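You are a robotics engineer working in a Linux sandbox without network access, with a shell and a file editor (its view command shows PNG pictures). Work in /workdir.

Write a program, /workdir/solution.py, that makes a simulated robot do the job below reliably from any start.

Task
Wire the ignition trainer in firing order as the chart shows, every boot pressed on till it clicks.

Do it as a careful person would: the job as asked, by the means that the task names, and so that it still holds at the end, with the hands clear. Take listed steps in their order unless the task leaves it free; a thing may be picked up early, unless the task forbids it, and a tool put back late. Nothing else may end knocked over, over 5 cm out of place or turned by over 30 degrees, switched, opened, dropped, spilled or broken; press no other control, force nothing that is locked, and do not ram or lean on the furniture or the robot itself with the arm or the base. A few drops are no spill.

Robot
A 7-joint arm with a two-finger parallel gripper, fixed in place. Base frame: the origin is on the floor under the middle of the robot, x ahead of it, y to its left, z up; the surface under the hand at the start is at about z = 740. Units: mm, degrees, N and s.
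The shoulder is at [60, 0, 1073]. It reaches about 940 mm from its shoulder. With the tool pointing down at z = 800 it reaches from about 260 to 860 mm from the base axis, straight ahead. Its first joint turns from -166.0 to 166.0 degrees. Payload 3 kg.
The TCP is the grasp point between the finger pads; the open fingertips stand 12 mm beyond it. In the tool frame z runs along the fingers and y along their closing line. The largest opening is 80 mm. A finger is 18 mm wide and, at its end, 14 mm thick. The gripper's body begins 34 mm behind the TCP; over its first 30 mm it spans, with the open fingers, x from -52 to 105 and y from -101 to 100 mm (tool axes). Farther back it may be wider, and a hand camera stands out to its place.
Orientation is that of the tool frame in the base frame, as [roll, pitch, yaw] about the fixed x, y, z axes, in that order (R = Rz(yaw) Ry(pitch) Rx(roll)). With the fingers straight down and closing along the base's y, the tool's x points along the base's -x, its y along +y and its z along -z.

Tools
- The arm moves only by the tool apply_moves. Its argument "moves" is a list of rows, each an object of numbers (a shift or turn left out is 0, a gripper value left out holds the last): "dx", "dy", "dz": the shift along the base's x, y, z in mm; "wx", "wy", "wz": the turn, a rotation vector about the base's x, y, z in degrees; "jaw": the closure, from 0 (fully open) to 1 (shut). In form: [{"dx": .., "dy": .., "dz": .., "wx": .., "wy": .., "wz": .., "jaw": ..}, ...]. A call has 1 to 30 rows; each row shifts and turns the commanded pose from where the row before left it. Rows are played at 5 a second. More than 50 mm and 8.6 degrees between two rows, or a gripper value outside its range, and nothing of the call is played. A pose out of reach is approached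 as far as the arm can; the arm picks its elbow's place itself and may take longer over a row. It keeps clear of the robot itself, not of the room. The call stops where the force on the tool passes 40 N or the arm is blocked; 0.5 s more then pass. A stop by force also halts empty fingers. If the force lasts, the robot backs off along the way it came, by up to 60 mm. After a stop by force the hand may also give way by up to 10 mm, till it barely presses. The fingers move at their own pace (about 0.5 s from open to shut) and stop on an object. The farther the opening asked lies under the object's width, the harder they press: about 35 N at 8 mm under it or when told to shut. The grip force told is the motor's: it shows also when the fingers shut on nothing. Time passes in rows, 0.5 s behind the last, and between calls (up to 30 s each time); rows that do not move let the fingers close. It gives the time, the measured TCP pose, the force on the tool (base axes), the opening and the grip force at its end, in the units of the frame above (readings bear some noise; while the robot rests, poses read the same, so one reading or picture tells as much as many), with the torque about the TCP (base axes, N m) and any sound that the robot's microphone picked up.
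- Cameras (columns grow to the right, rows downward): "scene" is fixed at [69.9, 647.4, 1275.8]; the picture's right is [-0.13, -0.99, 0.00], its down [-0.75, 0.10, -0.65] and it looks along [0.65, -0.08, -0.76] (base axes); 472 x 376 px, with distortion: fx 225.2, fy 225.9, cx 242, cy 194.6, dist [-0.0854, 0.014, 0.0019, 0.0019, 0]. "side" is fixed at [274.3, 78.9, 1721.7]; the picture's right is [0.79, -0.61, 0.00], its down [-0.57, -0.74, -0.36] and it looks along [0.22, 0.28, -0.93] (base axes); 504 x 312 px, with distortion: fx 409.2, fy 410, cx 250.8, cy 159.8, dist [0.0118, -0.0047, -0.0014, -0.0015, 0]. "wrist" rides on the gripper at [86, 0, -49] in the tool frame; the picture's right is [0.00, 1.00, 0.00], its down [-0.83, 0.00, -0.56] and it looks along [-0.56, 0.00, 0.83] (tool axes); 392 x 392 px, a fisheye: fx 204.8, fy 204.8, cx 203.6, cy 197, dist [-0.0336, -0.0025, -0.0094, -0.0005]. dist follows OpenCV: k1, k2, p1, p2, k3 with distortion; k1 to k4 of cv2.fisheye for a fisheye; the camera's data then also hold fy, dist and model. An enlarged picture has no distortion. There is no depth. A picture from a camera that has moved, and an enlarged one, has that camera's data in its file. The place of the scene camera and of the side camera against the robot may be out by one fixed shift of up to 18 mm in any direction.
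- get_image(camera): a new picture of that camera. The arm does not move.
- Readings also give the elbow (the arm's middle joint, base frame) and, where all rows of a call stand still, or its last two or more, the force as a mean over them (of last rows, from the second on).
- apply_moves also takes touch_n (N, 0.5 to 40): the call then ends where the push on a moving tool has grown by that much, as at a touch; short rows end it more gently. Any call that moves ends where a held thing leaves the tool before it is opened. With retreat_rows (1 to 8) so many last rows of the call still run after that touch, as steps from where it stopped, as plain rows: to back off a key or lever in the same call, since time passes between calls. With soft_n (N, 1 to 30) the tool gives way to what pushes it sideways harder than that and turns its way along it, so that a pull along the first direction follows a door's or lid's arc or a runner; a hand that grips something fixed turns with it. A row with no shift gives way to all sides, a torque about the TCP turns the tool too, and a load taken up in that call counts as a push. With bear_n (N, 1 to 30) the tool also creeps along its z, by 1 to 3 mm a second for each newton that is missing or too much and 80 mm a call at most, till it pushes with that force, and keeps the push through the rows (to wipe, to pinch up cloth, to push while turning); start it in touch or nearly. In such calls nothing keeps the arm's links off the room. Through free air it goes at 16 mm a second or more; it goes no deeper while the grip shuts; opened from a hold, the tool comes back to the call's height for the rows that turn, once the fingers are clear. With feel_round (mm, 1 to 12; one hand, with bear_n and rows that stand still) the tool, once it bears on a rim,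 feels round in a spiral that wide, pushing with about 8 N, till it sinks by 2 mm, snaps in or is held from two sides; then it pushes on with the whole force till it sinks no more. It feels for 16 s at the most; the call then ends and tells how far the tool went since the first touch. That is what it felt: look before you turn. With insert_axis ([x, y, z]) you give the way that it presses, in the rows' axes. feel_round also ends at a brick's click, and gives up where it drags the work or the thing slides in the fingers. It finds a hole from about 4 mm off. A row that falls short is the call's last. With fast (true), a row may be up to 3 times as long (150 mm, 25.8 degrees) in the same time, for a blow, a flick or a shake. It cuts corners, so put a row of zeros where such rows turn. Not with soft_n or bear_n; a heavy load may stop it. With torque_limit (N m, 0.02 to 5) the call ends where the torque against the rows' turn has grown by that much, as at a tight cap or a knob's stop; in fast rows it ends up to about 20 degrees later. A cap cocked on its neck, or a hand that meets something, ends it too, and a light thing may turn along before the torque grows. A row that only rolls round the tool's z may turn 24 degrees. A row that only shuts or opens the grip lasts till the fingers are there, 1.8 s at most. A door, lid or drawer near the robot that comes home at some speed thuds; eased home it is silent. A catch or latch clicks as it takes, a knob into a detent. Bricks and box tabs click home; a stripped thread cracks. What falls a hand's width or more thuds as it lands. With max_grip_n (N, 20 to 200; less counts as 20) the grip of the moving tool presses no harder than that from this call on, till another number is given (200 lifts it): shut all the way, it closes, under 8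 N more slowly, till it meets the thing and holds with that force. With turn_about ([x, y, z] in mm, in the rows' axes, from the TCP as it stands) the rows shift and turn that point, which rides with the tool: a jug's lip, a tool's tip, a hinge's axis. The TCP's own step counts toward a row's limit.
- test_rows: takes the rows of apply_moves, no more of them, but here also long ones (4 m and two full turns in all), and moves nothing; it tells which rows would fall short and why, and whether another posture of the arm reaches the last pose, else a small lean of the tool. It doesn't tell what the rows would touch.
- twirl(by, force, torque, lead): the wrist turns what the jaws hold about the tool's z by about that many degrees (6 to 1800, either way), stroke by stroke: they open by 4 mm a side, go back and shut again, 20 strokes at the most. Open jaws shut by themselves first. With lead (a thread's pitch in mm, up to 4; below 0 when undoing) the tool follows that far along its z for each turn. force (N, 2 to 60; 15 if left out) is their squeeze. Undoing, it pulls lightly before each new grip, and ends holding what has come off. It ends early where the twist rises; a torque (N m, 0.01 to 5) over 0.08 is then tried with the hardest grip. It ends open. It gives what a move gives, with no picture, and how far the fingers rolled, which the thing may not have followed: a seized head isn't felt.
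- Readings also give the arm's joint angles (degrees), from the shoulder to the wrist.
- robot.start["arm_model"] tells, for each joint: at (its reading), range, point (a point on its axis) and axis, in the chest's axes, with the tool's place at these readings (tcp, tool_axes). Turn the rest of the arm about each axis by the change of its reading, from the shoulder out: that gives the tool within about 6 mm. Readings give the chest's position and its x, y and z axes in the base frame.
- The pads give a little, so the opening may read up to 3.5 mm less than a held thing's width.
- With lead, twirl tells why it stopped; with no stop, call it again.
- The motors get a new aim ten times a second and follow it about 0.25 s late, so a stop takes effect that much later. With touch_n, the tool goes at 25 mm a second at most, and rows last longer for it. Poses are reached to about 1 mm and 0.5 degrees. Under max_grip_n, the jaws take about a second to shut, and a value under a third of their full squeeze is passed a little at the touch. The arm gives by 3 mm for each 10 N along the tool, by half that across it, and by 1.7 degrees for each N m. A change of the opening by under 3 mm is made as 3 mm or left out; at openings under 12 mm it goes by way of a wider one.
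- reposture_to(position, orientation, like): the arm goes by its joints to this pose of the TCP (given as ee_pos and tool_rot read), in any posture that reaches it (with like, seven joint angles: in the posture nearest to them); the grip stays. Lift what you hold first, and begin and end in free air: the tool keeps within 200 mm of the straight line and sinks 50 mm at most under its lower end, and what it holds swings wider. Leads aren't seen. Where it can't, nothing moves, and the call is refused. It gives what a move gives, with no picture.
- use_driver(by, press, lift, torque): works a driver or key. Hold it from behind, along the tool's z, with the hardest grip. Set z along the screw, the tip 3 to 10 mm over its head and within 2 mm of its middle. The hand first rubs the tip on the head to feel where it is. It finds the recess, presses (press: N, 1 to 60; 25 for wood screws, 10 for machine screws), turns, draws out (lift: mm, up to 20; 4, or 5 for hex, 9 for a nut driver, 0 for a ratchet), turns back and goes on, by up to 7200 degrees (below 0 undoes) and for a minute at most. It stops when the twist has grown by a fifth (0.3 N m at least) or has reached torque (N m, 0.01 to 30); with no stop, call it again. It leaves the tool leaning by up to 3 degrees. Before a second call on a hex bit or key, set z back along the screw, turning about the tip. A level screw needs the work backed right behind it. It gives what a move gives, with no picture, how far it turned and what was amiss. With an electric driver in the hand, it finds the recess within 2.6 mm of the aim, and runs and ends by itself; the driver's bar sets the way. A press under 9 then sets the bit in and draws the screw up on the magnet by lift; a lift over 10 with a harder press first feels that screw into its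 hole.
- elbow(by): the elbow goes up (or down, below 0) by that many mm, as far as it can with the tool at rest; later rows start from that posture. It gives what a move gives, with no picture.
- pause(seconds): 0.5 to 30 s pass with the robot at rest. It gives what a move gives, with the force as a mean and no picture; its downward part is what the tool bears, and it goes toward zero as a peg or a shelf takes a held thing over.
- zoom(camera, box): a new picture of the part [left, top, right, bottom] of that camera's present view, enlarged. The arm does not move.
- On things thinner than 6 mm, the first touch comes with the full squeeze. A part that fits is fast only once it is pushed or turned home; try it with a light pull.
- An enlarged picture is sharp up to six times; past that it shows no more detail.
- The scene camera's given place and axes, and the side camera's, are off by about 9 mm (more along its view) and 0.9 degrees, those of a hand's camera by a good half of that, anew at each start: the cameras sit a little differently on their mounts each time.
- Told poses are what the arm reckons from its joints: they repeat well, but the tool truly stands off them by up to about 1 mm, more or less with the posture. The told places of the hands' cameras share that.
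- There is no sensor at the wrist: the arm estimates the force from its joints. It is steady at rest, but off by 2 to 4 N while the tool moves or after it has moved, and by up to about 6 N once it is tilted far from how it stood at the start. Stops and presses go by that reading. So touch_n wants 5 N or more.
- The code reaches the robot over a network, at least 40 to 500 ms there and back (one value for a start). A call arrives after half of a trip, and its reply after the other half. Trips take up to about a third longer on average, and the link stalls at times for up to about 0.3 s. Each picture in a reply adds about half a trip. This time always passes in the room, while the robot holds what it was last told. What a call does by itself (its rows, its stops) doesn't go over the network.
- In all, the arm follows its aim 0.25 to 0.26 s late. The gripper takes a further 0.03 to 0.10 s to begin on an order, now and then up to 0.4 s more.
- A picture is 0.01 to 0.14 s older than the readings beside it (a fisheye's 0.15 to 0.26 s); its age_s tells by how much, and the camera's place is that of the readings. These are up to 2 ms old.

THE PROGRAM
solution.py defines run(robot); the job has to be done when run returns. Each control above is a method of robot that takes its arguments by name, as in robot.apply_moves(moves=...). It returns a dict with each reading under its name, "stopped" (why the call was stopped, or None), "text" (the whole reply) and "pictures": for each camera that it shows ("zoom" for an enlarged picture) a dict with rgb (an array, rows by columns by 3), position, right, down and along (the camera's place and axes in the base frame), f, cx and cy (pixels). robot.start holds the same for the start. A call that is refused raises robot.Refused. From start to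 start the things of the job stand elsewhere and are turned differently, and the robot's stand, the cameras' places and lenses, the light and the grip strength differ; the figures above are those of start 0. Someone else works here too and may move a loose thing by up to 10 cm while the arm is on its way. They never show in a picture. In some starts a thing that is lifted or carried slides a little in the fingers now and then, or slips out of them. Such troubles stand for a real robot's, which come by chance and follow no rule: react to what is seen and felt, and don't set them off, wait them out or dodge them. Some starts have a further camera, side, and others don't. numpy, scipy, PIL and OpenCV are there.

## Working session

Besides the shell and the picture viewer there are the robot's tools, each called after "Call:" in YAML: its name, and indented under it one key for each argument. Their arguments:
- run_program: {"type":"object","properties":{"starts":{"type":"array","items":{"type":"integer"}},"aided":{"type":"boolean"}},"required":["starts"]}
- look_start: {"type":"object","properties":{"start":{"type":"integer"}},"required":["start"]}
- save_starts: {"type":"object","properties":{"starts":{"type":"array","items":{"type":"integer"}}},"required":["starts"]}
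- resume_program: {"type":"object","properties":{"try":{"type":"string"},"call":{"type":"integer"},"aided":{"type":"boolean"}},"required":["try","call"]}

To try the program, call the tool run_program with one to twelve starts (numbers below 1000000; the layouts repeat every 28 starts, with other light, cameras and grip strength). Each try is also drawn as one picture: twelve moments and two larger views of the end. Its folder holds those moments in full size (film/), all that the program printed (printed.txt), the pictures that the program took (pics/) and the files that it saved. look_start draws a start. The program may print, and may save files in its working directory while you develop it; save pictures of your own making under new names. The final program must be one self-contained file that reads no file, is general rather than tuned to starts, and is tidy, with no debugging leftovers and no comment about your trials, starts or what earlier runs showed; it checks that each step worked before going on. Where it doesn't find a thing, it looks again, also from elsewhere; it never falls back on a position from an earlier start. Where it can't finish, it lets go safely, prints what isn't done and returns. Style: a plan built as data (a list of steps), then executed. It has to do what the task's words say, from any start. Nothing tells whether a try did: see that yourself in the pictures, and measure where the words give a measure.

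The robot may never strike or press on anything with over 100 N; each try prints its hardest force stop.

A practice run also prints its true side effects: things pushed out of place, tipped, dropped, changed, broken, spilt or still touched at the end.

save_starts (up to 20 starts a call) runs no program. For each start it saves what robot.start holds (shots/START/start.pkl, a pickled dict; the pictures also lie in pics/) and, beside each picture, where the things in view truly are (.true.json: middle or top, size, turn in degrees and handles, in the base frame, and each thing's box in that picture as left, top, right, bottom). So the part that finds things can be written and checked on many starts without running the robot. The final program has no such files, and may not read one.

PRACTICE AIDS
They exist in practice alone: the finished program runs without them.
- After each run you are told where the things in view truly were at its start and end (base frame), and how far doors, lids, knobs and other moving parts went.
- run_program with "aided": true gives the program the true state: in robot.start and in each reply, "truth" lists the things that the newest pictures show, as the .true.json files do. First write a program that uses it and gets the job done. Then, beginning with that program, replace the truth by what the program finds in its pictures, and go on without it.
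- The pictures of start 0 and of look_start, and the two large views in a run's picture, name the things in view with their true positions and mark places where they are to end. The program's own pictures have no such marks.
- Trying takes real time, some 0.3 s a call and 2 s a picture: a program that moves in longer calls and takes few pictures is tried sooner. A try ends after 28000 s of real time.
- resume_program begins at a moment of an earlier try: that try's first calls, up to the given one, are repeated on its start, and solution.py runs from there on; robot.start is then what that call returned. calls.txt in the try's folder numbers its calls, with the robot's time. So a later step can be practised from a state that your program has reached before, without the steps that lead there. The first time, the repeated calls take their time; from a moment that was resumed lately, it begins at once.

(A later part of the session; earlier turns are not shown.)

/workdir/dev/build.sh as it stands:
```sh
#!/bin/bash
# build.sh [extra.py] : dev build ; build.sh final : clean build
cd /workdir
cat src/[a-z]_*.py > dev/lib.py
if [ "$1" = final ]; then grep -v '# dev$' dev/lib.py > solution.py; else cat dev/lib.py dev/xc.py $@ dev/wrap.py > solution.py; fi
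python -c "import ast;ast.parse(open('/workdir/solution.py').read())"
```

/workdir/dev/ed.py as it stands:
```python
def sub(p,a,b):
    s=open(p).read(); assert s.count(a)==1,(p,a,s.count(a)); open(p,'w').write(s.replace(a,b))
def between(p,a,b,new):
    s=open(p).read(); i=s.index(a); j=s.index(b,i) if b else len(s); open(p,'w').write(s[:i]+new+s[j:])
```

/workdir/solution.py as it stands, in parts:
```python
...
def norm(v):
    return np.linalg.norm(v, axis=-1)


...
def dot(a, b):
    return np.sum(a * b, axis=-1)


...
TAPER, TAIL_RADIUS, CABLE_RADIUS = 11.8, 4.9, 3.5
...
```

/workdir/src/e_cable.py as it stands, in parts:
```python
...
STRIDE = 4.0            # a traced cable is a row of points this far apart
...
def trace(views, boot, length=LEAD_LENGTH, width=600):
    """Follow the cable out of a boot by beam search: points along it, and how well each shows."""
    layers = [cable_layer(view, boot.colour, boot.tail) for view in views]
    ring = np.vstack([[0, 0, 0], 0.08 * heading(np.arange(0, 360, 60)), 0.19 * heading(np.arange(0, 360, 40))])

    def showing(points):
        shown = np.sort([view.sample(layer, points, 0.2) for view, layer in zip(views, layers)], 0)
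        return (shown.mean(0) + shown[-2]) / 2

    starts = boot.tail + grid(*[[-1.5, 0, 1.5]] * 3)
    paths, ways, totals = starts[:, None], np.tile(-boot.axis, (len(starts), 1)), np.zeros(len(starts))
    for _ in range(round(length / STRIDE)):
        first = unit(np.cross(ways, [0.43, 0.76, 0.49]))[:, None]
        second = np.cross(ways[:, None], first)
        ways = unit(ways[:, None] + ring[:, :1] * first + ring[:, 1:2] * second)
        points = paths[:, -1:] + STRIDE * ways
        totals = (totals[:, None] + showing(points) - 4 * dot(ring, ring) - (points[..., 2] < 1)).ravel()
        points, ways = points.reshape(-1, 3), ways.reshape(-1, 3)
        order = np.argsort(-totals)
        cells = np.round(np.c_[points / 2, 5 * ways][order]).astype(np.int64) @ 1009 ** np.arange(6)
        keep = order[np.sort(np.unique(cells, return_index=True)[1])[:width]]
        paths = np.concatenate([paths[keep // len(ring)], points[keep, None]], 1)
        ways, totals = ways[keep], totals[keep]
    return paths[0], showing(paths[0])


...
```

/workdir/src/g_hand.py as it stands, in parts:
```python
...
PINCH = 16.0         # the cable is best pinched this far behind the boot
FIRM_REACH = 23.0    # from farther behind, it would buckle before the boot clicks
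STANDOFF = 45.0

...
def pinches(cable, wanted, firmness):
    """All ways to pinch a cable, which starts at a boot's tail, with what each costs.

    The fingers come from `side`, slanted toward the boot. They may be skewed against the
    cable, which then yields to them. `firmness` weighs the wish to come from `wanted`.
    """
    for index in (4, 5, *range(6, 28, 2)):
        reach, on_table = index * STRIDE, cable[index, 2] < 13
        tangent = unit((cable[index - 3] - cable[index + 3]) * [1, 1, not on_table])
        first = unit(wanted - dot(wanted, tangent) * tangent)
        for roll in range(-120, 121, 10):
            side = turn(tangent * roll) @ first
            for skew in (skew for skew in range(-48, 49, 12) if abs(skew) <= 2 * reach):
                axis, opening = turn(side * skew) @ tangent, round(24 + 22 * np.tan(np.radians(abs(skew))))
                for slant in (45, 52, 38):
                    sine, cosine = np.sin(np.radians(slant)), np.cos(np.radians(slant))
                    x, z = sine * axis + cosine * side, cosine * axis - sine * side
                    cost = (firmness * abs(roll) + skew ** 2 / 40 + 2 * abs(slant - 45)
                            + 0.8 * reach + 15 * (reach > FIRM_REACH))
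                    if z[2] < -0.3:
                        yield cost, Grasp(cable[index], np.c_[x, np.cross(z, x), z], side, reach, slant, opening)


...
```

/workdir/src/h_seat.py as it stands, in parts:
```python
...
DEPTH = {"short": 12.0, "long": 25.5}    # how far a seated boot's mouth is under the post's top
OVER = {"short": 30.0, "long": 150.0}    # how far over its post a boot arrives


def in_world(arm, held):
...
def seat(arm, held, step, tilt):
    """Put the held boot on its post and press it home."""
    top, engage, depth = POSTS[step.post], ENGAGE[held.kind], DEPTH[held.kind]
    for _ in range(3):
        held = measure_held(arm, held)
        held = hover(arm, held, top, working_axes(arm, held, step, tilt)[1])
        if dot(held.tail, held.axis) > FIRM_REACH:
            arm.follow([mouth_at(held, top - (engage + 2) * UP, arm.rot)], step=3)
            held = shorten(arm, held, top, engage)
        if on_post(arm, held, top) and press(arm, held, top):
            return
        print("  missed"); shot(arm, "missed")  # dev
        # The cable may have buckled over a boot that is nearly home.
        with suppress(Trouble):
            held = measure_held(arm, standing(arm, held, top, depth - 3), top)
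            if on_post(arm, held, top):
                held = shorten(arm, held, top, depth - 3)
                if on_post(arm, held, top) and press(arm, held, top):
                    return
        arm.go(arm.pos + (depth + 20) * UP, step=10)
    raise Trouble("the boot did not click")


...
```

View /workdir/view/a.png

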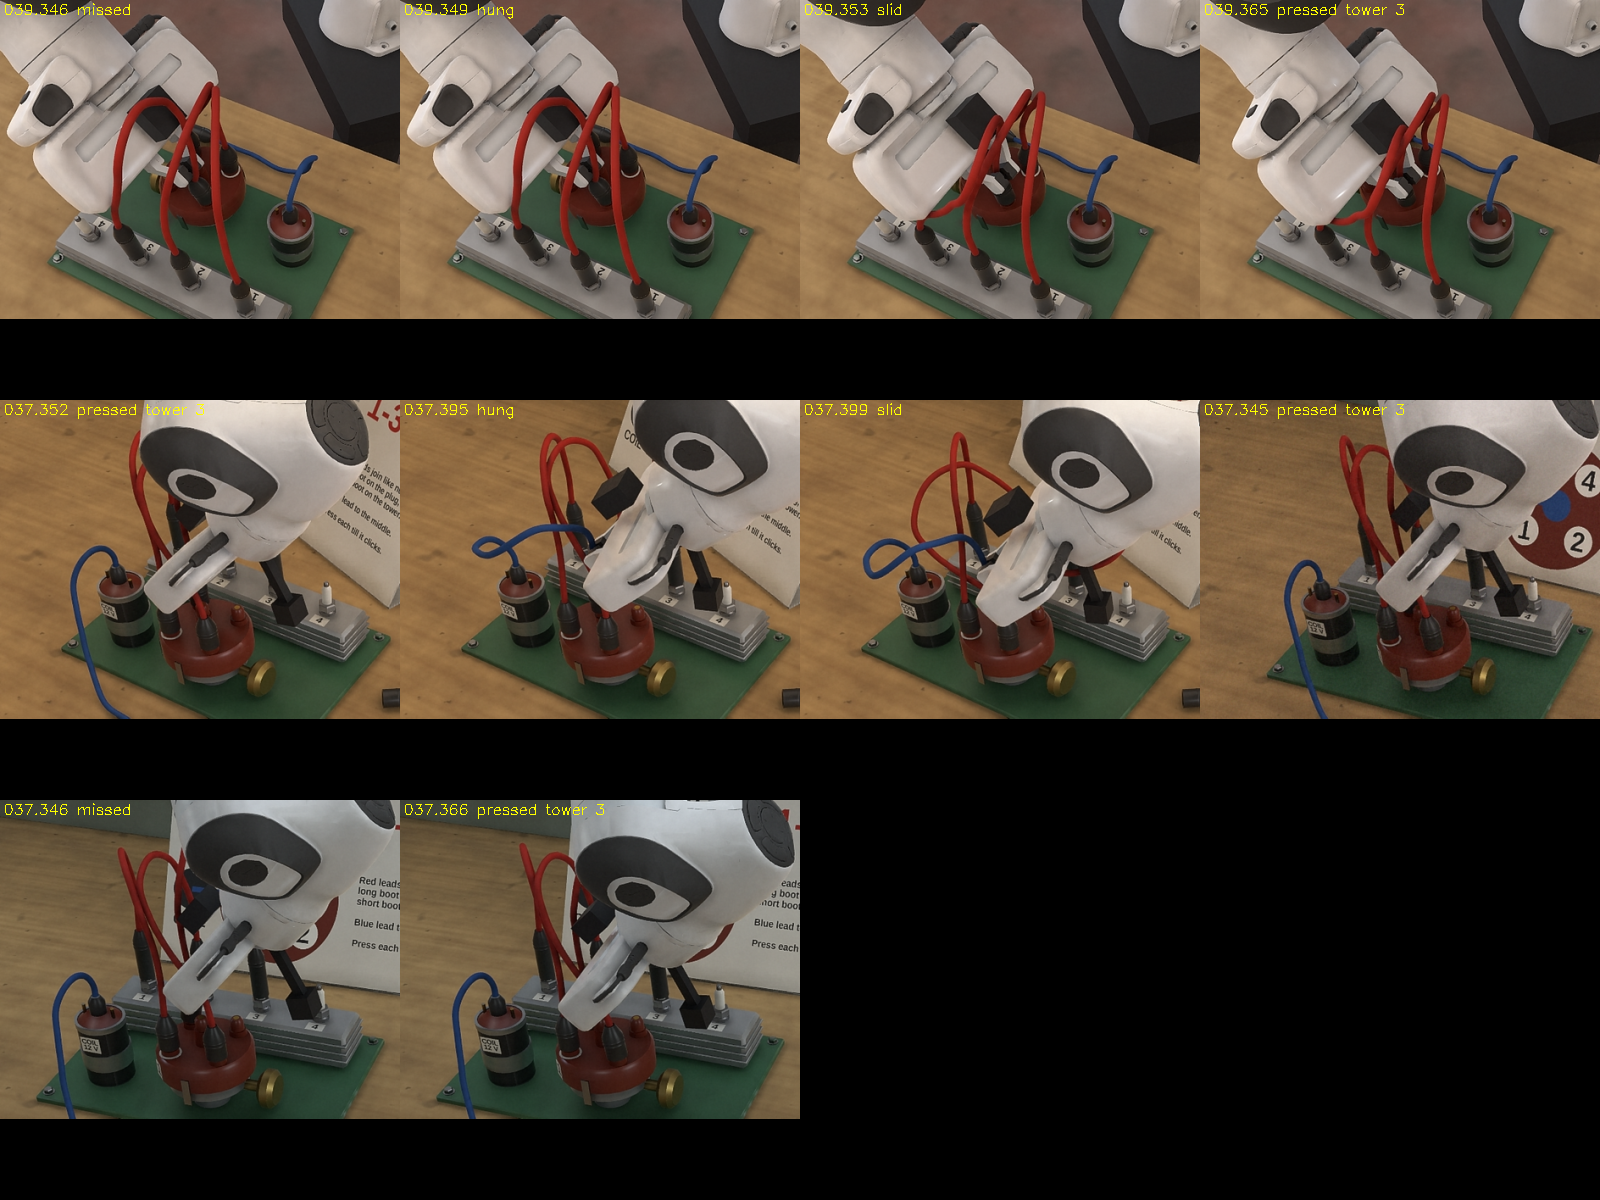

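```bash
cd /workdir; PYTHONPATH=dev:$PYTHONPATH python - <<'E'
from ed import *
p='src/g_hand.py'
sub(p,'''FIRM_REACH = 23.0    # from farther behind, it would buckle before the boot clicks
''','')
sub(p,'+ 0.8 * reach + 15 * (reach > FIRM_REACH))','+ 0.8 * reach + 15 * (reach > PINCH + STRIDE))')
p='src/h_seat.py'
sub(p,'''OVER = {"short": 30.0, "long": 150.0}    # how far over its post a boot arrives
''','''OVER = {"short": 30.0, "long": 150.0}    # how far over its post a boot arrives
SLACK = {"short": 20.5, "long": 25.0}    # a boot farther than this from the TCP is pinched anew
''')
sub(p,'if dot(held.tail, held.axis) > FIRM_REACH:','if norm(held.tail) > SLACK[held.kind]:')
p='src/e_cable.py'
sub(p,'''    return paths[0], showing(paths[0])
''','''    return np.maximum(paths[0], [-np.inf, -np.inf, CABLE_RADIUS + 1]), showing(paths[0])
''')
E
dev/build.sh; grep -n FIRM solution.py
```

```text
(no output)
```

Call:
run_program:
  starts: [12345,250019,140,169,198,227,312,484,601,714,858,915]

```text
start 12345: the program ran to its end; ended at 915 s after 590 calls; force stops 1, the hardest at 40 N; side effects: none; picture: runs/040_start12345/film.png
truly, at the start (base frame, mm): plug lead middle [164.0, 555.0, 745.0]; long boot middle [231.0, 459.0, 749.0], turned 59.0 degrees; short boot middle [271.0, 534.0, 751.0], turned -158.0 degrees; plug lead middle [680.0, 72.0, 745.0]; long boot middle [596.0, 153.0, 749.0], turned -178.0 degrees; short boot middle [675.0, 181.0, 751.0], turned 32.0 degrees; plug lead middle [255.0, 693.0, 745.0]; long boot middle [315.0, 593.0, 749.0], turned 54.0 degrees; short boot middle [360.0, 664.0, 751.0], turned -163.0 degrees; plug lead middle [791.0, 241.0, 745.0]; long boot middle [679.0, 275.0, 749.0], turned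 -151.0 degrees; short boot middle [738.0, 336.0, 751.0], turned 59.0 degrees; coil lead middle [324.0, 390.0, 805.0]; short boot middle [368.0, 268.0, 751.0], turned 43.0 degrees
truly, at the end (base frame, mm): plug lead middle [473.0, 408.0, 941.0]; long boot middle [506.0, 485.0, 839.0], turned 176.0 degrees; short boot middle [465.0, 330.0, 843.0], turned 165.0 degrees; plug lead middle [547.0, 378.0, 945.0]; long boot middle [605.0, 387.0, 839.0], turned -175.0 degrees; short boot middle [503.0, 366.0, 844.0], turned 117.0 degrees; plug lead middle [445.0, 445.0, 941.0]; long boot middle [457.0, 534.0, 839.0], turned 173.0 degrees; short boot middle [428.0, 367.0, 842.0], turned 172.0 degrees; plug lead middle [505.0, 424.0, 946.0]; long boot middle [555.0, 437.0, 839.0], turned -170.0 degrees; short boot middle [466.0, 404.0, 844.0], turned 133.0 degrees; coil lead middle [404.0, 378.0, 919.0]; short boot middle [465.0, 367.0, 854.0], turned 151.0 degrees; chart middle [665.0, 630.0, 873.0], turned -44.0 degrees
cpu ; 53 ; last ; [' 526 STEP tower 4'] ;   50 setback: the fingers did not close on one cable ;  591 !! left []

start 250019: the program ran to its end; ended at 1158 s after 715 calls; force stops 1, the hardest at 48 N; side effects: none; picture: runs/040_start250019/film.png
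truly, at the start (base frame, mm): plug lead middle [156.0, 590.0, 748.0]; long boot middle [141.0, 475.0, 749.0], turned -167.0 degrees; short boot middle [220.0, 502.0, 751.0], turned 33.0 degrees; plug lead middle [505.0, 0.0, 745.0]; long boot middle [451.0, 104.0, 749.0], turned 153.0 degrees; short boot middle [536.0, 105.0, 751.0], turned 13.0 degrees; plug lead middle [226.0, 651.0, 747.0]; long boot middle [306.0, 569.0, 751.0], turned 45.0 degrees; short boot middle [332.0, 634.0, 751.0], turned 62.0 degrees; plug lead middle [748.0, 147.0, 745.0]; long boot middle [636.0, 181.0, 749.0], turned -151.0 degrees; short boot middle [694.0, 242.0, 751.0], turned 59.0 degrees; coil lead middle [293.0, 297.0, 802.0]; short boot middle [376.0, 172.0, 751.0], turned 50.0 degrees
truly, at the end (base frame, mm): plug lead middle [373.0, 381.0, 932.0]; long boot middle [387.0, 465.0, 840.0], turned 164.0 degrees; short boot middle [358.0, 295.0, 843.0], turned 171.0 degrees; plug lead middle [477.0, 303.0, 945.0]; long boot middle [534.0, 316.0, 839.0], turned -166.0 degrees; short boot middle [432.0, 295.0, 843.0], turned 117.0 degrees; plug lead middle [375.0, 339.0, 925.0]; long boot middle [436.0, 415.0, 841.0], turned 131.0 degrees; short boot middle [394.0, 260.0, 843.0], turned 172.0 degrees; plug lead middle [433.0, 353.0, 945.0]; long boot middle [485.0, 366.0, 839.0], turned -169.0 degrees; short boot middle [395.0, 333.0, 844.0], turned 132.0 degrees; coil lead middle [325.0, 304.0, 910.0]; short boot middle [394.0, 296.0, 854.0], turned 157.0 degrees; chart middle [679.0, 479.0, 873.0], turned -36.0 degrees
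cpu ; 61 ; last ; [' 650 STEP tower 4'] ;  191   missed ;  253 setback: the arm did not get there (stopped in row 6: t ;  314 setback: the cable slipped out ;  459 setback: the fingers did not close on one cable ;  716 !! left []

start 140: the program ran to its end; ended at 800 s after 531 calls; force stops 0; side effects: none; picture: runs/040_start140/film.png
truly, at the start (base frame, mm): plug lead middle [171.0, 555.0, 745.0]; long boot middle [251.0, 469.0, 749.0], turned 66.0 degrees; short boot middle [281.0, 548.0, 751.0], turned -151.0 degrees; plug lead middle [622.0, 78.0, 745.0]; long boot middle [514.0, 123.0, 749.0], turned -157.0 degrees; short boot middle [578.0, 178.0, 751.0], turned 53.0 degrees; plug lead middle [257.0, 671.0, 745.0]; long boot middle [345.0, 594.0, 749.0], turned 72.0 degrees; short boot middle [366.0, 675.0, 751.0], turned -145.0 degrees; plug lead middle [736.0, 164.0, 745.0]; long boot middle [623.0, 195.0, 749.0], turned -150.0 degrees; short boot middle [680.0, 258.0, 751.0], turned 60.0 degrees; coil lead middle [349.0, 379.0, 804.0]; short boot middle [415.0, 250.0, 751.0], turned -144.0 degrees
truly, at the end (base frame, mm): plug lead middle [468.0, 410.0, 940.0]; long boot middle [506.0, 485.0, 839.0], turned 174.0 degrees; short boot middle [464.0, 331.0, 843.0], turned 170.0 degrees; plug lead middle [547.0, 379.0, 946.0]; long boot middle [605.0, 388.0, 841.0], turned -168.0 degrees; short boot middle [503.0, 366.0, 843.0], turned 123.0 degrees; plug lead middle [443.0, 448.0, 942.0]; long boot middle [457.0, 535.0, 839.0], turned 158.0 degrees; short boot middle [427.0, 368.0, 844.0], turned 170.0 degrees; plug lead middle [503.0, 425.0, 945.0]; long boot middle [555.0, 437.0, 839.0], turned -169.0 degrees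; short boot middle [466.0, 404.0, 843.0], turned 141.0 degrees; coil lead middle [399.0, 382.0, 919.0]; short boot middle [465.0, 368.0, 856.0], turned 158.0 degrees; chart middle [703.0, 591.0, 873.0], turned -47.0 degrees
cpu ; 38 ; last ; [' 465 STEP tower 4'] ;  532 !! left []

start 169: the program ran to its end; ended at 819 s after 533 calls; force stops 0; side effects: none; picture: runs/040_start169/film.png
truly, at the start (base frame, mm): plug lead middle [115.0, 606.0, 745.0]; long boot middle [182.0, 510.0, 749.0], turned 59.0 degrees; short boot middle [222.0, 584.0, 751.0], turned -158.0 degrees; plug lead middle [584.0, 140.0, 745.0]; long boot middle [467.0, 150.0, 749.0], turned -139.0 degrees; short boot middle [511.0, 222.0, 751.0], turned 71.0 degrees; plug lead middle [273.0, 752.0, 745.0]; long boot middle [313.0, 642.0, 749.0], turned 43.0 degrees; short boot middle [371.0, 703.0, 751.0], turned -174.0 degrees; plug lead middle [738.0, 235.0, 745.0]; long boot middle [625.0, 265.0, 749.0], turned -149.0 degrees; short boot middle [681.0, 328.0, 751.0], turned 61.0 degrees; coil lead middle [284.0, 365.0, 802.0]; short boot middle [351.0, 228.0, 751.0], turned 43.0 degrees
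truly, at the end (base frame, mm): plug lead middle [401.0, 408.0, 941.0]; long boot middle [436.0, 485.0, 839.0], turned 161.0 degrees; short boot middle [394.0, 330.0, 843.0], turned 166.0 degrees; plug lead middle [476.0, 375.0, 945.0]; long boot middle [535.0, 386.0, 839.0], turned -167.0 degrees; short boot middle [432.0, 366.0, 843.0], turned 120.0 degrees; plug lead middle [366.0, 450.0, 941.0]; long boot middle [386.0, 534.0, 840.0], turned 160.0 degrees; short boot middle [358.0, 367.0, 842.0], turned 169.0 degrees; plug lead middle [433.0, 424.0, 946.0]; long boot middle [485.0, 437.0, 839.0], turned -166.0 degrees; short boot middle [395.0, 403.0, 844.0], turned 141.0 degrees; coil lead middle [330.0, 376.0, 915.0]; short boot middle [394.0, 367.0, 855.0], turned 154.0 degrees; chart middle [649.0, 609.0, 873.0], turned -32.0 degrees
cpu ; 38 ; last ; [' 469 STEP tower 4'] ;  534 !! left []

start 198: the program ran to its end; ended at 1239 s after 758 calls; force stops 0; side effects: none; picture: runs/040_start198/film.png
truly, at the start (base frame, mm): plug lead middle [203.0, 648.0, 745.0]; long boot middle [246.0, 539.0, 749.0], turned 45.0 degrees; short boot middle [302.0, 602.0, 751.0], turned -172.0 degrees; plug lead middle [650.0, 104.0, 745.0]; long boot middle [536.0, 132.0, 749.0], turned -147.0 degrees; short boot middle [591.0, 196.0, 751.0], turned 62.0 degrees; plug lead middle [306.0, 732.0, 745.0]; long boot middle [371.0, 634.0, 749.0], turned 57.0 degrees; short boot middle [413.0, 707.0, 751.0], turned -160.0 degrees; plug lead middle [848.0, 261.0, 745.0]; long boot middle [733.0, 282.0, 749.0], turned -144.0 degrees; short boot middle [783.0, 349.0, 751.0], turned 65.0 degrees; coil lead middle [331.0, 388.0, 805.0]; short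 boot middle [391.0, 272.0, 751.0], turned 48.0 degrees
truly, at the end (base frame, mm): plug lead middle [447.0, 441.0, 940.0]; long boot middle [457.0, 534.0, 839.0], turned 175.0 degrees; short boot middle [428.0, 367.0, 842.0], turned -172.0 degrees; plug lead middle [514.0, 404.0, 860.0]; long boot middle [588.0, 471.0, 770.0], turned 168.0 degrees; short boot middle [538.0, 340.0, 769.0], turned 161.0 degrees; plug lead middle [487.0, 372.0, 874.0]; long boot middle [506.0, 485.0, 840.0], turned 58.0 degrees; short boot middle [465.0, 331.0, 843.0], turned 11.0 degrees; plug lead middle [515.0, 414.0, 927.0]; long boot middle [556.0, 436.0, 839.0], turned -67.0 degrees; short boot middle [550.0, 455.0, 861.0], turned -74.0 degrees; coil lead middle [331.0, 388.0, 805.0]; short boot middle [391.0, 272.0, 751.0], turned 48.0 degrees; chart middle [642.0, 703.0, 873.0], turned -53.0 degrees
cpu ; 82 ; last ; [' 721 STEP tower 3'] ;  307 setback: the lead could not be followed to its free end ;  395   missed ;  412 setback: the boot does not show below the fingers ;  541 setback: the boot does not show below the fingers ;  582 setback: the fingers did not close on one cable ;  646 setback: the boot does not hold still in the fingers ;  702 setback: the boot does not show below the fingers ;  756 setback: the boot does not show below the fingers ;  759 !! left ['tower 3', 'middle tower', 'plug 4', 'tower 4']

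start 227: the program ran to its end; ended at 817 s after 557 calls; force stops 0; side effects: none; picture: runs/040_start227/film.png
truly, at the start (base frame, mm): plug lead middle [172.0, 575.0, 745.0]; long boot middle [233.0, 475.0, 749.0], turned 55.0 degrees; short boot middle [278.0, 546.0, 751.0], turned -162.0 degrees; plug lead middle [656.0, 112.0, 745.0]; long boot middle [545.0, 149.0, 749.0], turned -153.0 degrees; short boot middle [605.0, 208.0, 751.0], turned 57.0 degrees; plug lead middle [291.0, 704.0, 745.0]; long boot middle [350.0, 603.0, 749.0], turned 54.0 degrees; short boot middle [396.0, 674.0, 751.0], turned -163.0 degrees; plug lead middle [795.0, 183.0, 745.0]; long boot middle [698.0, 249.0, 749.0], turned -168.0 degrees; short boot middle [772.0, 290.0, 751.0], turned 41.0 degrees; coil lead middle [344.0, 391.0, 805.0]; short boot middle [418.0, 283.0, 751.0], turned 42.0 degrees
truly, at the end (base frame, mm): plug lead middle [449.0, 443.0, 941.0]; long boot middle [457.0, 534.0, 839.0], turned 170.0 degrees; short boot middle [429.0, 366.0, 842.0], turned 170.0 degrees; plug lead middle [532.0, 395.0, 931.0]; long boot middle [556.0, 437.0, 841.0], turned -170.0 degrees; short boot middle [466.0, 403.0, 843.0], turned 138.0 degrees; plug lead middle [505.0, 411.0, 925.0]; long boot middle [507.0, 486.0, 839.0], turned 163.0 degrees; short boot middle [464.0, 330.0, 843.0], turned 167.0 degrees; plug lead middle [550.0, 372.0, 945.0]; long boot middle [605.0, 387.0, 839.0], turned -174.0 degrees; short boot middle [503.0, 365.0, 843.0], turned 124.0 degrees; coil lead middle [403.0, 379.0, 921.0]; short boot middle [466.0, 366.0, 855.0], turned 155.0 degrees; chart middle [748.0, 618.0, 873.0], turned -27.0 degrees
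cpu ; 41 ; last ; [' 468 STEP tower 4'] ;  512   missed ;  558 !! left []

start 312: the program ran to its end; ended at 767 s after 529 calls; force stops 0; side effects: none; picture: runs/040_start312/film.png
truly, at the start (base frame, mm): plug lead middle [63.0, 539.0, 745.0]; long boot middle [114.0, 433.0, 749.0], turned 49.0 degrees; short boot middle [166.0, 500.0, 751.0], turned 116.0 degrees; plug lead middle [556.0, 62.0, 745.0]; long boot middle [456.0, 123.0, 749.0], turned -165.0 degrees; short boot middle [527.0, 167.0, 751.0], turned 44.0 degrees; plug lead middle [99.0, 637.0, 745.0]; long boot middle [182.0, 554.0, 749.0], turned 68.0 degrees; short boot middle [209.0, 634.0, 751.0], turned -132.0 degrees; plug lead middle [751.0, 211.0, 745.0]; long boot middle [639.0, 244.0, 749.0], turned -150.0 degrees; short boot middle [696.0, 306.0, 751.0], turned 59.0 degrees; coil lead middle [261.0, 398.0, 806.0]; short boot middle [319.0, 286.0, 751.0], turned 39.0 degrees; chart middle [626.0, 587.0, 873.0], turned -47.0 degrees
truly, at the end (base frame, mm): plug lead middle [374.0, 443.0, 941.0]; long boot middle [386.0, 534.0, 839.0], turned 170.0 degrees; short boot middle [357.0, 367.0, 843.0], turned 179.0 degrees; plug lead middle [431.0, 426.0, 944.0]; long boot middle [485.0, 437.0, 839.0], turned -170.0 degrees; short boot middle [395.0, 404.0, 843.0], turned 138.0 degrees; plug lead middle [402.0, 408.0, 940.0]; long boot middle [436.0, 485.0, 839.0], turned 168.0 degrees; short boot middle [394.0, 330.0, 842.0], turned 172.0 degrees; plug lead middle [477.0, 375.0, 945.0]; long boot middle [535.0, 386.0, 839.0], turned -166.0 degrees; short boot middle [432.0, 366.0, 844.0], turned 120.0 degrees; coil lead middle [332.0, 381.0, 923.0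]; short boot middle [395.0, 366.0, 856.0], turned 163.0 degrees; chart middle [626.0, 587.0, 873.0], turned -47.0 degrees
cpu ; 39 ; last ; [' 465 STEP tower 4'] ;  530 !! left []

start 484: the program ran to its end; ended at 866 s after 523 calls; force stops 0; side effects: none; picture: runs/040_start484/film.png
truly, at the start (base frame, mm): plug lead middle [171.0, 512.0, 745.0]; long boot middle [222.0, 407.0, 749.0], turned 50.0 degrees; short boot middle [273.0, 474.0, 751.0], turned -167.0 degrees; plug lead middle [697.0, -27.0, 745.0]; long boot middle [582.0, -4.0, 749.0], turned -145.0 degrees; short boot middle [634.0, 63.0, 751.0], turned 64.0 degrees; plug lead middle [371.0, 622.0, 745.0]; long boot middle [401.0, 509.0, 749.0], turned 39.0 degrees; short boot middle [464.0, 566.0, 751.0], turned -178.0 degrees; plug lead middle [840.0, 97.0, 745.0]; long boot middle [723.0, 95.0, 749.0], turned -133.0 degrees; short boot middle [760.0, 171.0, 751.0], turned 77.0 degrees; coil lead middle [341.0, 229.0, 803.0]; short boot middle [401.0, 99.0, 751.0], turned 50.0 degrees
truly, at the end (base frame, mm): plug lead middle [445.0, 299.0, 941.0]; long boot middle [457.0, 393.0, 840.0], turned 163.0 degrees; short boot middle [428.0, 225.0, 842.0], turned 170.0 degrees; plug lead middle [505.0, 281.0, 945.0]; long boot middle [555.0, 296.0, 839.0], turned -170.0 degrees; short boot middle [466.0, 262.0, 844.0], turned 133.0 degrees; plug lead middle [464.0, 279.0, 936.0]; long boot middle [506.0, 344.0, 841.0], turned -180.0 degrees; short boot middle [465.0, 189.0, 843.0], turned 160.0 degrees; plug lead middle [548.0, 237.0, 945.0]; long boot middle [605.0, 245.0, 839.0], turned -176.0 degrees; short boot middle [503.0, 225.0, 843.0], turned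 119.0 degrees; coil lead middle [395.0, 232.0, 909.0]; short boot middle [465.0, 225.0, 856.0], turned 149.0 degrees; chart middle [739.0, 467.0, 873.0], turned -45.0 degrees
cpu ; 42 ; last ; [' 459 STEP tower 4'] ;  524 !! left []

start 601: the program ran to its end; ended at 810 s after 523 calls; force stops 0; side effects: none; picture: runs/040_start601/film.png
truly, at the start (base frame, mm): plug lead middle [211.0, 563.0, 745.0]; long boot middle [302.0, 490.0, 749.0], turned 75.0 degrees; short boot middle [319.0, 573.0, 751.0], turned -142.0 degrees; plug lead middle [674.0, 39.0, 745.0]; long boot middle [590.0, 120.0, 749.0], turned -178.0 degrees; short boot middle [669.0, 149.0, 751.0], turned 32.0 degrees; plug lead middle [416.0, 697.0, 745.0]; long boot middle [401.0, 580.0, 749.0], turned 16.0 degrees; short boot middle [481.0, 608.0, 751.0], turned 159.0 degrees; plug lead middle [854.0, 194.0, 745.0]; long boot middle [749.0, 246.0, 749.0], turned -160.0 degrees; short boot middle [816.0, 297.0, 751.0], turned 49.0 degrees; coil lead middle [369.0, 366.0, 806.0]; short boot middle [431.0, 260.0, 751.0], turned 39.0 degrees
truly, at the end (base frame, mm): plug lead middle [509.0, 371.0, 941.0]; long boot middle [542.0, 450.0, 839.0], turned 162.0 degrees; short boot middle [500.0, 295.0, 843.0], turned 167.0 degrees; plug lead middle [581.0, 345.0, 946.0]; long boot middle [640.0, 351.0, 840.0], turned 171.0 degrees; short boot middle [538.0, 331.0, 844.0], turned 119.0 degrees; plug lead middle [482.0, 410.0, 942.0]; long boot middle [493.0, 499.0, 839.0], turned 164.0 degrees; short boot middle [464.0, 332.0, 844.0], turned 171.0 degrees; plug lead middle [539.0, 385.0, 945.0]; long boot middle [591.0, 401.0, 840.0], turned 180.0 degrees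; short boot middle [501.0, 368.0, 842.0], turned 139.0 degrees; coil lead middle [443.0, 349.0, 926.0]; short boot middle [501.0, 331.0, 854.0], turned 165.0 degrees; chart middle [776.0, 548.0, 873.0], turned -45.0 degrees
cpu ; 41 ; last ; [' 454 STEP tower 4'] ;  524 !! left []

start 714: the program ran to its end; ended at 807 s after 557 calls; force stops 0; side effects: none; picture: runs/040_start714/film.png
truly, at the start (base frame, mm): plug lead middle [189.0, 595.0, 745.0]; long boot middle [196.0, 478.0, 749.0], turned 27.0 degrees; short boot middle [269.0, 520.0, 751.0], turned 170.0 degrees; plug lead middle [525.0, 40.0, 745.0]; long boot middle [464.0, 139.0, 749.0], turned 39.0 degrees; short boot middle [548.0, 146.0, 751.0], turned 17.0 degrees; plug lead middle [331.0, 722.0, 745.0]; long boot middle [388.0, 619.0, 749.0], turned 53.0 degrees; short boot middle [435.0, 689.0, 751.0], turned -164.0 degrees; plug lead middle [752.0, 244.0, 745.0]; long boot middle [636.0, 234.0, 749.0], turned -129.0 degrees; short boot middle [667.0, 312.0, 751.0], turned 81.0 degrees; coil lead middle [324.0, 329.0, 802.0]; short boot middle [405.0, 203.0, 751.0], turned 53.0 degrees
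truly, at the end (base frame, mm): plug lead middle [409.0, 408.0, 941.0]; long boot middle [422.0, 499.0, 839.0], turned 169.0 degrees; short boot middle [393.0, 331.0, 842.0], turned 179.0 degrees; plug lead middle [513.0, 345.0, 945.0]; long boot middle [570.0, 352.0, 839.0], turned -167.0 degrees; short boot middle [467.0, 331.0, 843.0], turned 116.0 degrees; plug lead middle [434.0, 375.0, 938.0]; long boot middle [471.0, 450.0, 839.0], turned 170.0 degrees; short boot middle [430.0, 294.0, 843.0], turned 171.0 degrees; plug lead middle [467.0, 389.0, 945.0]; long boot middle [520.0, 401.0, 839.0], turned -169.0 degrees; short boot middle [430.0, 368.0, 844.0], turned 136.0 degrees; coil lead middle [361.0, 339.0, 911.0]; short boot middle [429.0, 331.0, 856.0], turned 153.0 degrees; chart middle [742.0, 486.0, 873.0], turned -47.0 degrees
cpu ; 42 ; last ; [' 465 STEP tower 4'] ;  512   missed ;  558 !! left []

start 858: the program ran to its end; ended at 794 s after 533 calls; force stops 0; side effects: none; picture: runs/040_start858/film.png
truly, at the start (base frame, mm): plug lead middle [148.0, 464.0, 745.0]; long boot middle [244.0, 397.0, 749.0], turned 78.0 degrees; short boot middle [256.0, 480.0, 751.0], turned -139.0 degrees; plug lead middle [675.0, 46.0, 745.0]; long boot middle [587.0, 123.0, 749.0], turned -175.0 degrees; short boot middle [665.0, 155.0, 751.0], turned 34.0 degrees; plug lead middle [308.0, 614.0, 745.0]; long boot middle [333.0, 499.0, 749.0], turned 36.0 degrees; short boot middle [399.0, 553.0, 751.0], turned 179.0 degrees; plug lead middle [809.0, 204.0, 745.0]; long boot middle [694.0, 228.0, 749.0], turned -146.0 degrees; short boot middle [747.0, 294.0, 751.0], turned 64.0 degrees; coil lead middle [353.0, 292.0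, 802.0]; short boot middle [422.0, 159.0, 751.0], turned 52.0 degrees
truly, at the end (base frame, mm): plug lead middle [442.0, 374.0, 941.0]; long boot middle [457.0, 464.0, 839.0], turned 169.0 degrees; short boot middle [428.0, 296.0, 843.0], turned 175.0 degrees; plug lead middle [547.0, 305.0, 945.0]; long boot middle [605.0, 316.0, 839.0], turned -165.0 degrees; short boot middle [502.0, 295.0, 843.0], turned 120.0 degrees; plug lead middle [471.0, 339.0, 941.0]; long boot middle [506.0, 415.0, 839.0], turned 163.0 degrees; short boot middle [464.0, 260.0, 843.0], turned 168.0 degrees; plug lead middle [504.0, 351.0, 945.0]; long boot middle [555.0, 366.0, 840.0], turned -169.0 degrees; short boot middle [466.0, 333.0, 843.0], turned 133.0 degrees; coil lead middle [400.0, 303.0, 911.0]; short boot middle [465.0, 296.0, 854.0], turned 151.0 degrees; chart middle [757.0, 493.0, 873.0], turned -43.0 degrees
cpu ; 42 ; last ; [' 469 STEP tower 4'] ;  534 !! left []

start 915: the program ran to its end; ended at 845 s after 530 calls; force stops 0; side effects: none; picture: runs/040_start915/film.png
truly, at the start (base frame, mm): plug lead middle [288.0, 533.0, 745.0]; long boot middle [286.0, 416.0, 749.0], turned 22.0 degrees; short boot middle [362.0, 452.0, 751.0], turned 165.0 degrees; plug lead middle [748.0, 36.0, 745.0]; long boot middle [633.0, 58.0, 749.0], turned -145.0 degrees; short boot middle [685.0, 124.0, 751.0], turned 65.0 degrees; plug lead middle [373.0, 622.0, 745.0]; long boot middle [458.0, 541.0, 749.0], turned 70.0 degrees; short boot middle [482.0, 622.0, 751.0], turned -147.0 degrees; plug lead middle [852.0, 94.0, 745.0]; long boot middle [741.0, 131.0, 749.0], turned -152.0 degrees; short boot middle [800.0, 190.0, 751.0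], turned 57.0 degrees; coil lead middle [380.0, 280.0, 805.0]; short boot middle [455.0, 169.0, 751.0], turned 46.0 degrees
truly, at the end (base frame, mm): plug lead middle [508.0, 302.0, 941.0]; long boot middle [542.0, 379.0, 839.0], turned 174.0 degrees; short boot middle [500.0, 224.0, 843.0], turned 173.0 degrees; plug lead middle [582.0, 271.0, 945.0]; long boot middle [641.0, 281.0, 839.0], turned -178.0 degrees; short boot middle [538.0, 260.0, 843.0], turned 118.0 degrees; plug lead middle [480.0, 339.0, 941.0]; long boot middle [492.0, 428.0, 839.0], turned 179.0 degrees; short boot middle [463.0, 261.0, 842.0], turned 179.0 degrees; plug lead middle [537.0, 318.0, 945.0]; long boot middle [591.0, 331.0, 840.0], turned -166.0 degrees; short boot middle [501.0, 297.0, 842.0], turned 132.0 degrees; coil lead middle [439.0, 274.0, 921.0]; short boot middle [501.0, 260.0, 854.0], turned 157.0 degrees; chart middle [808.0, 455.0, 873.0], turned -57.0 degrees
cpu ; 39 ; last ; [' 467 STEP tower 4'] ;  531 !! left []
```

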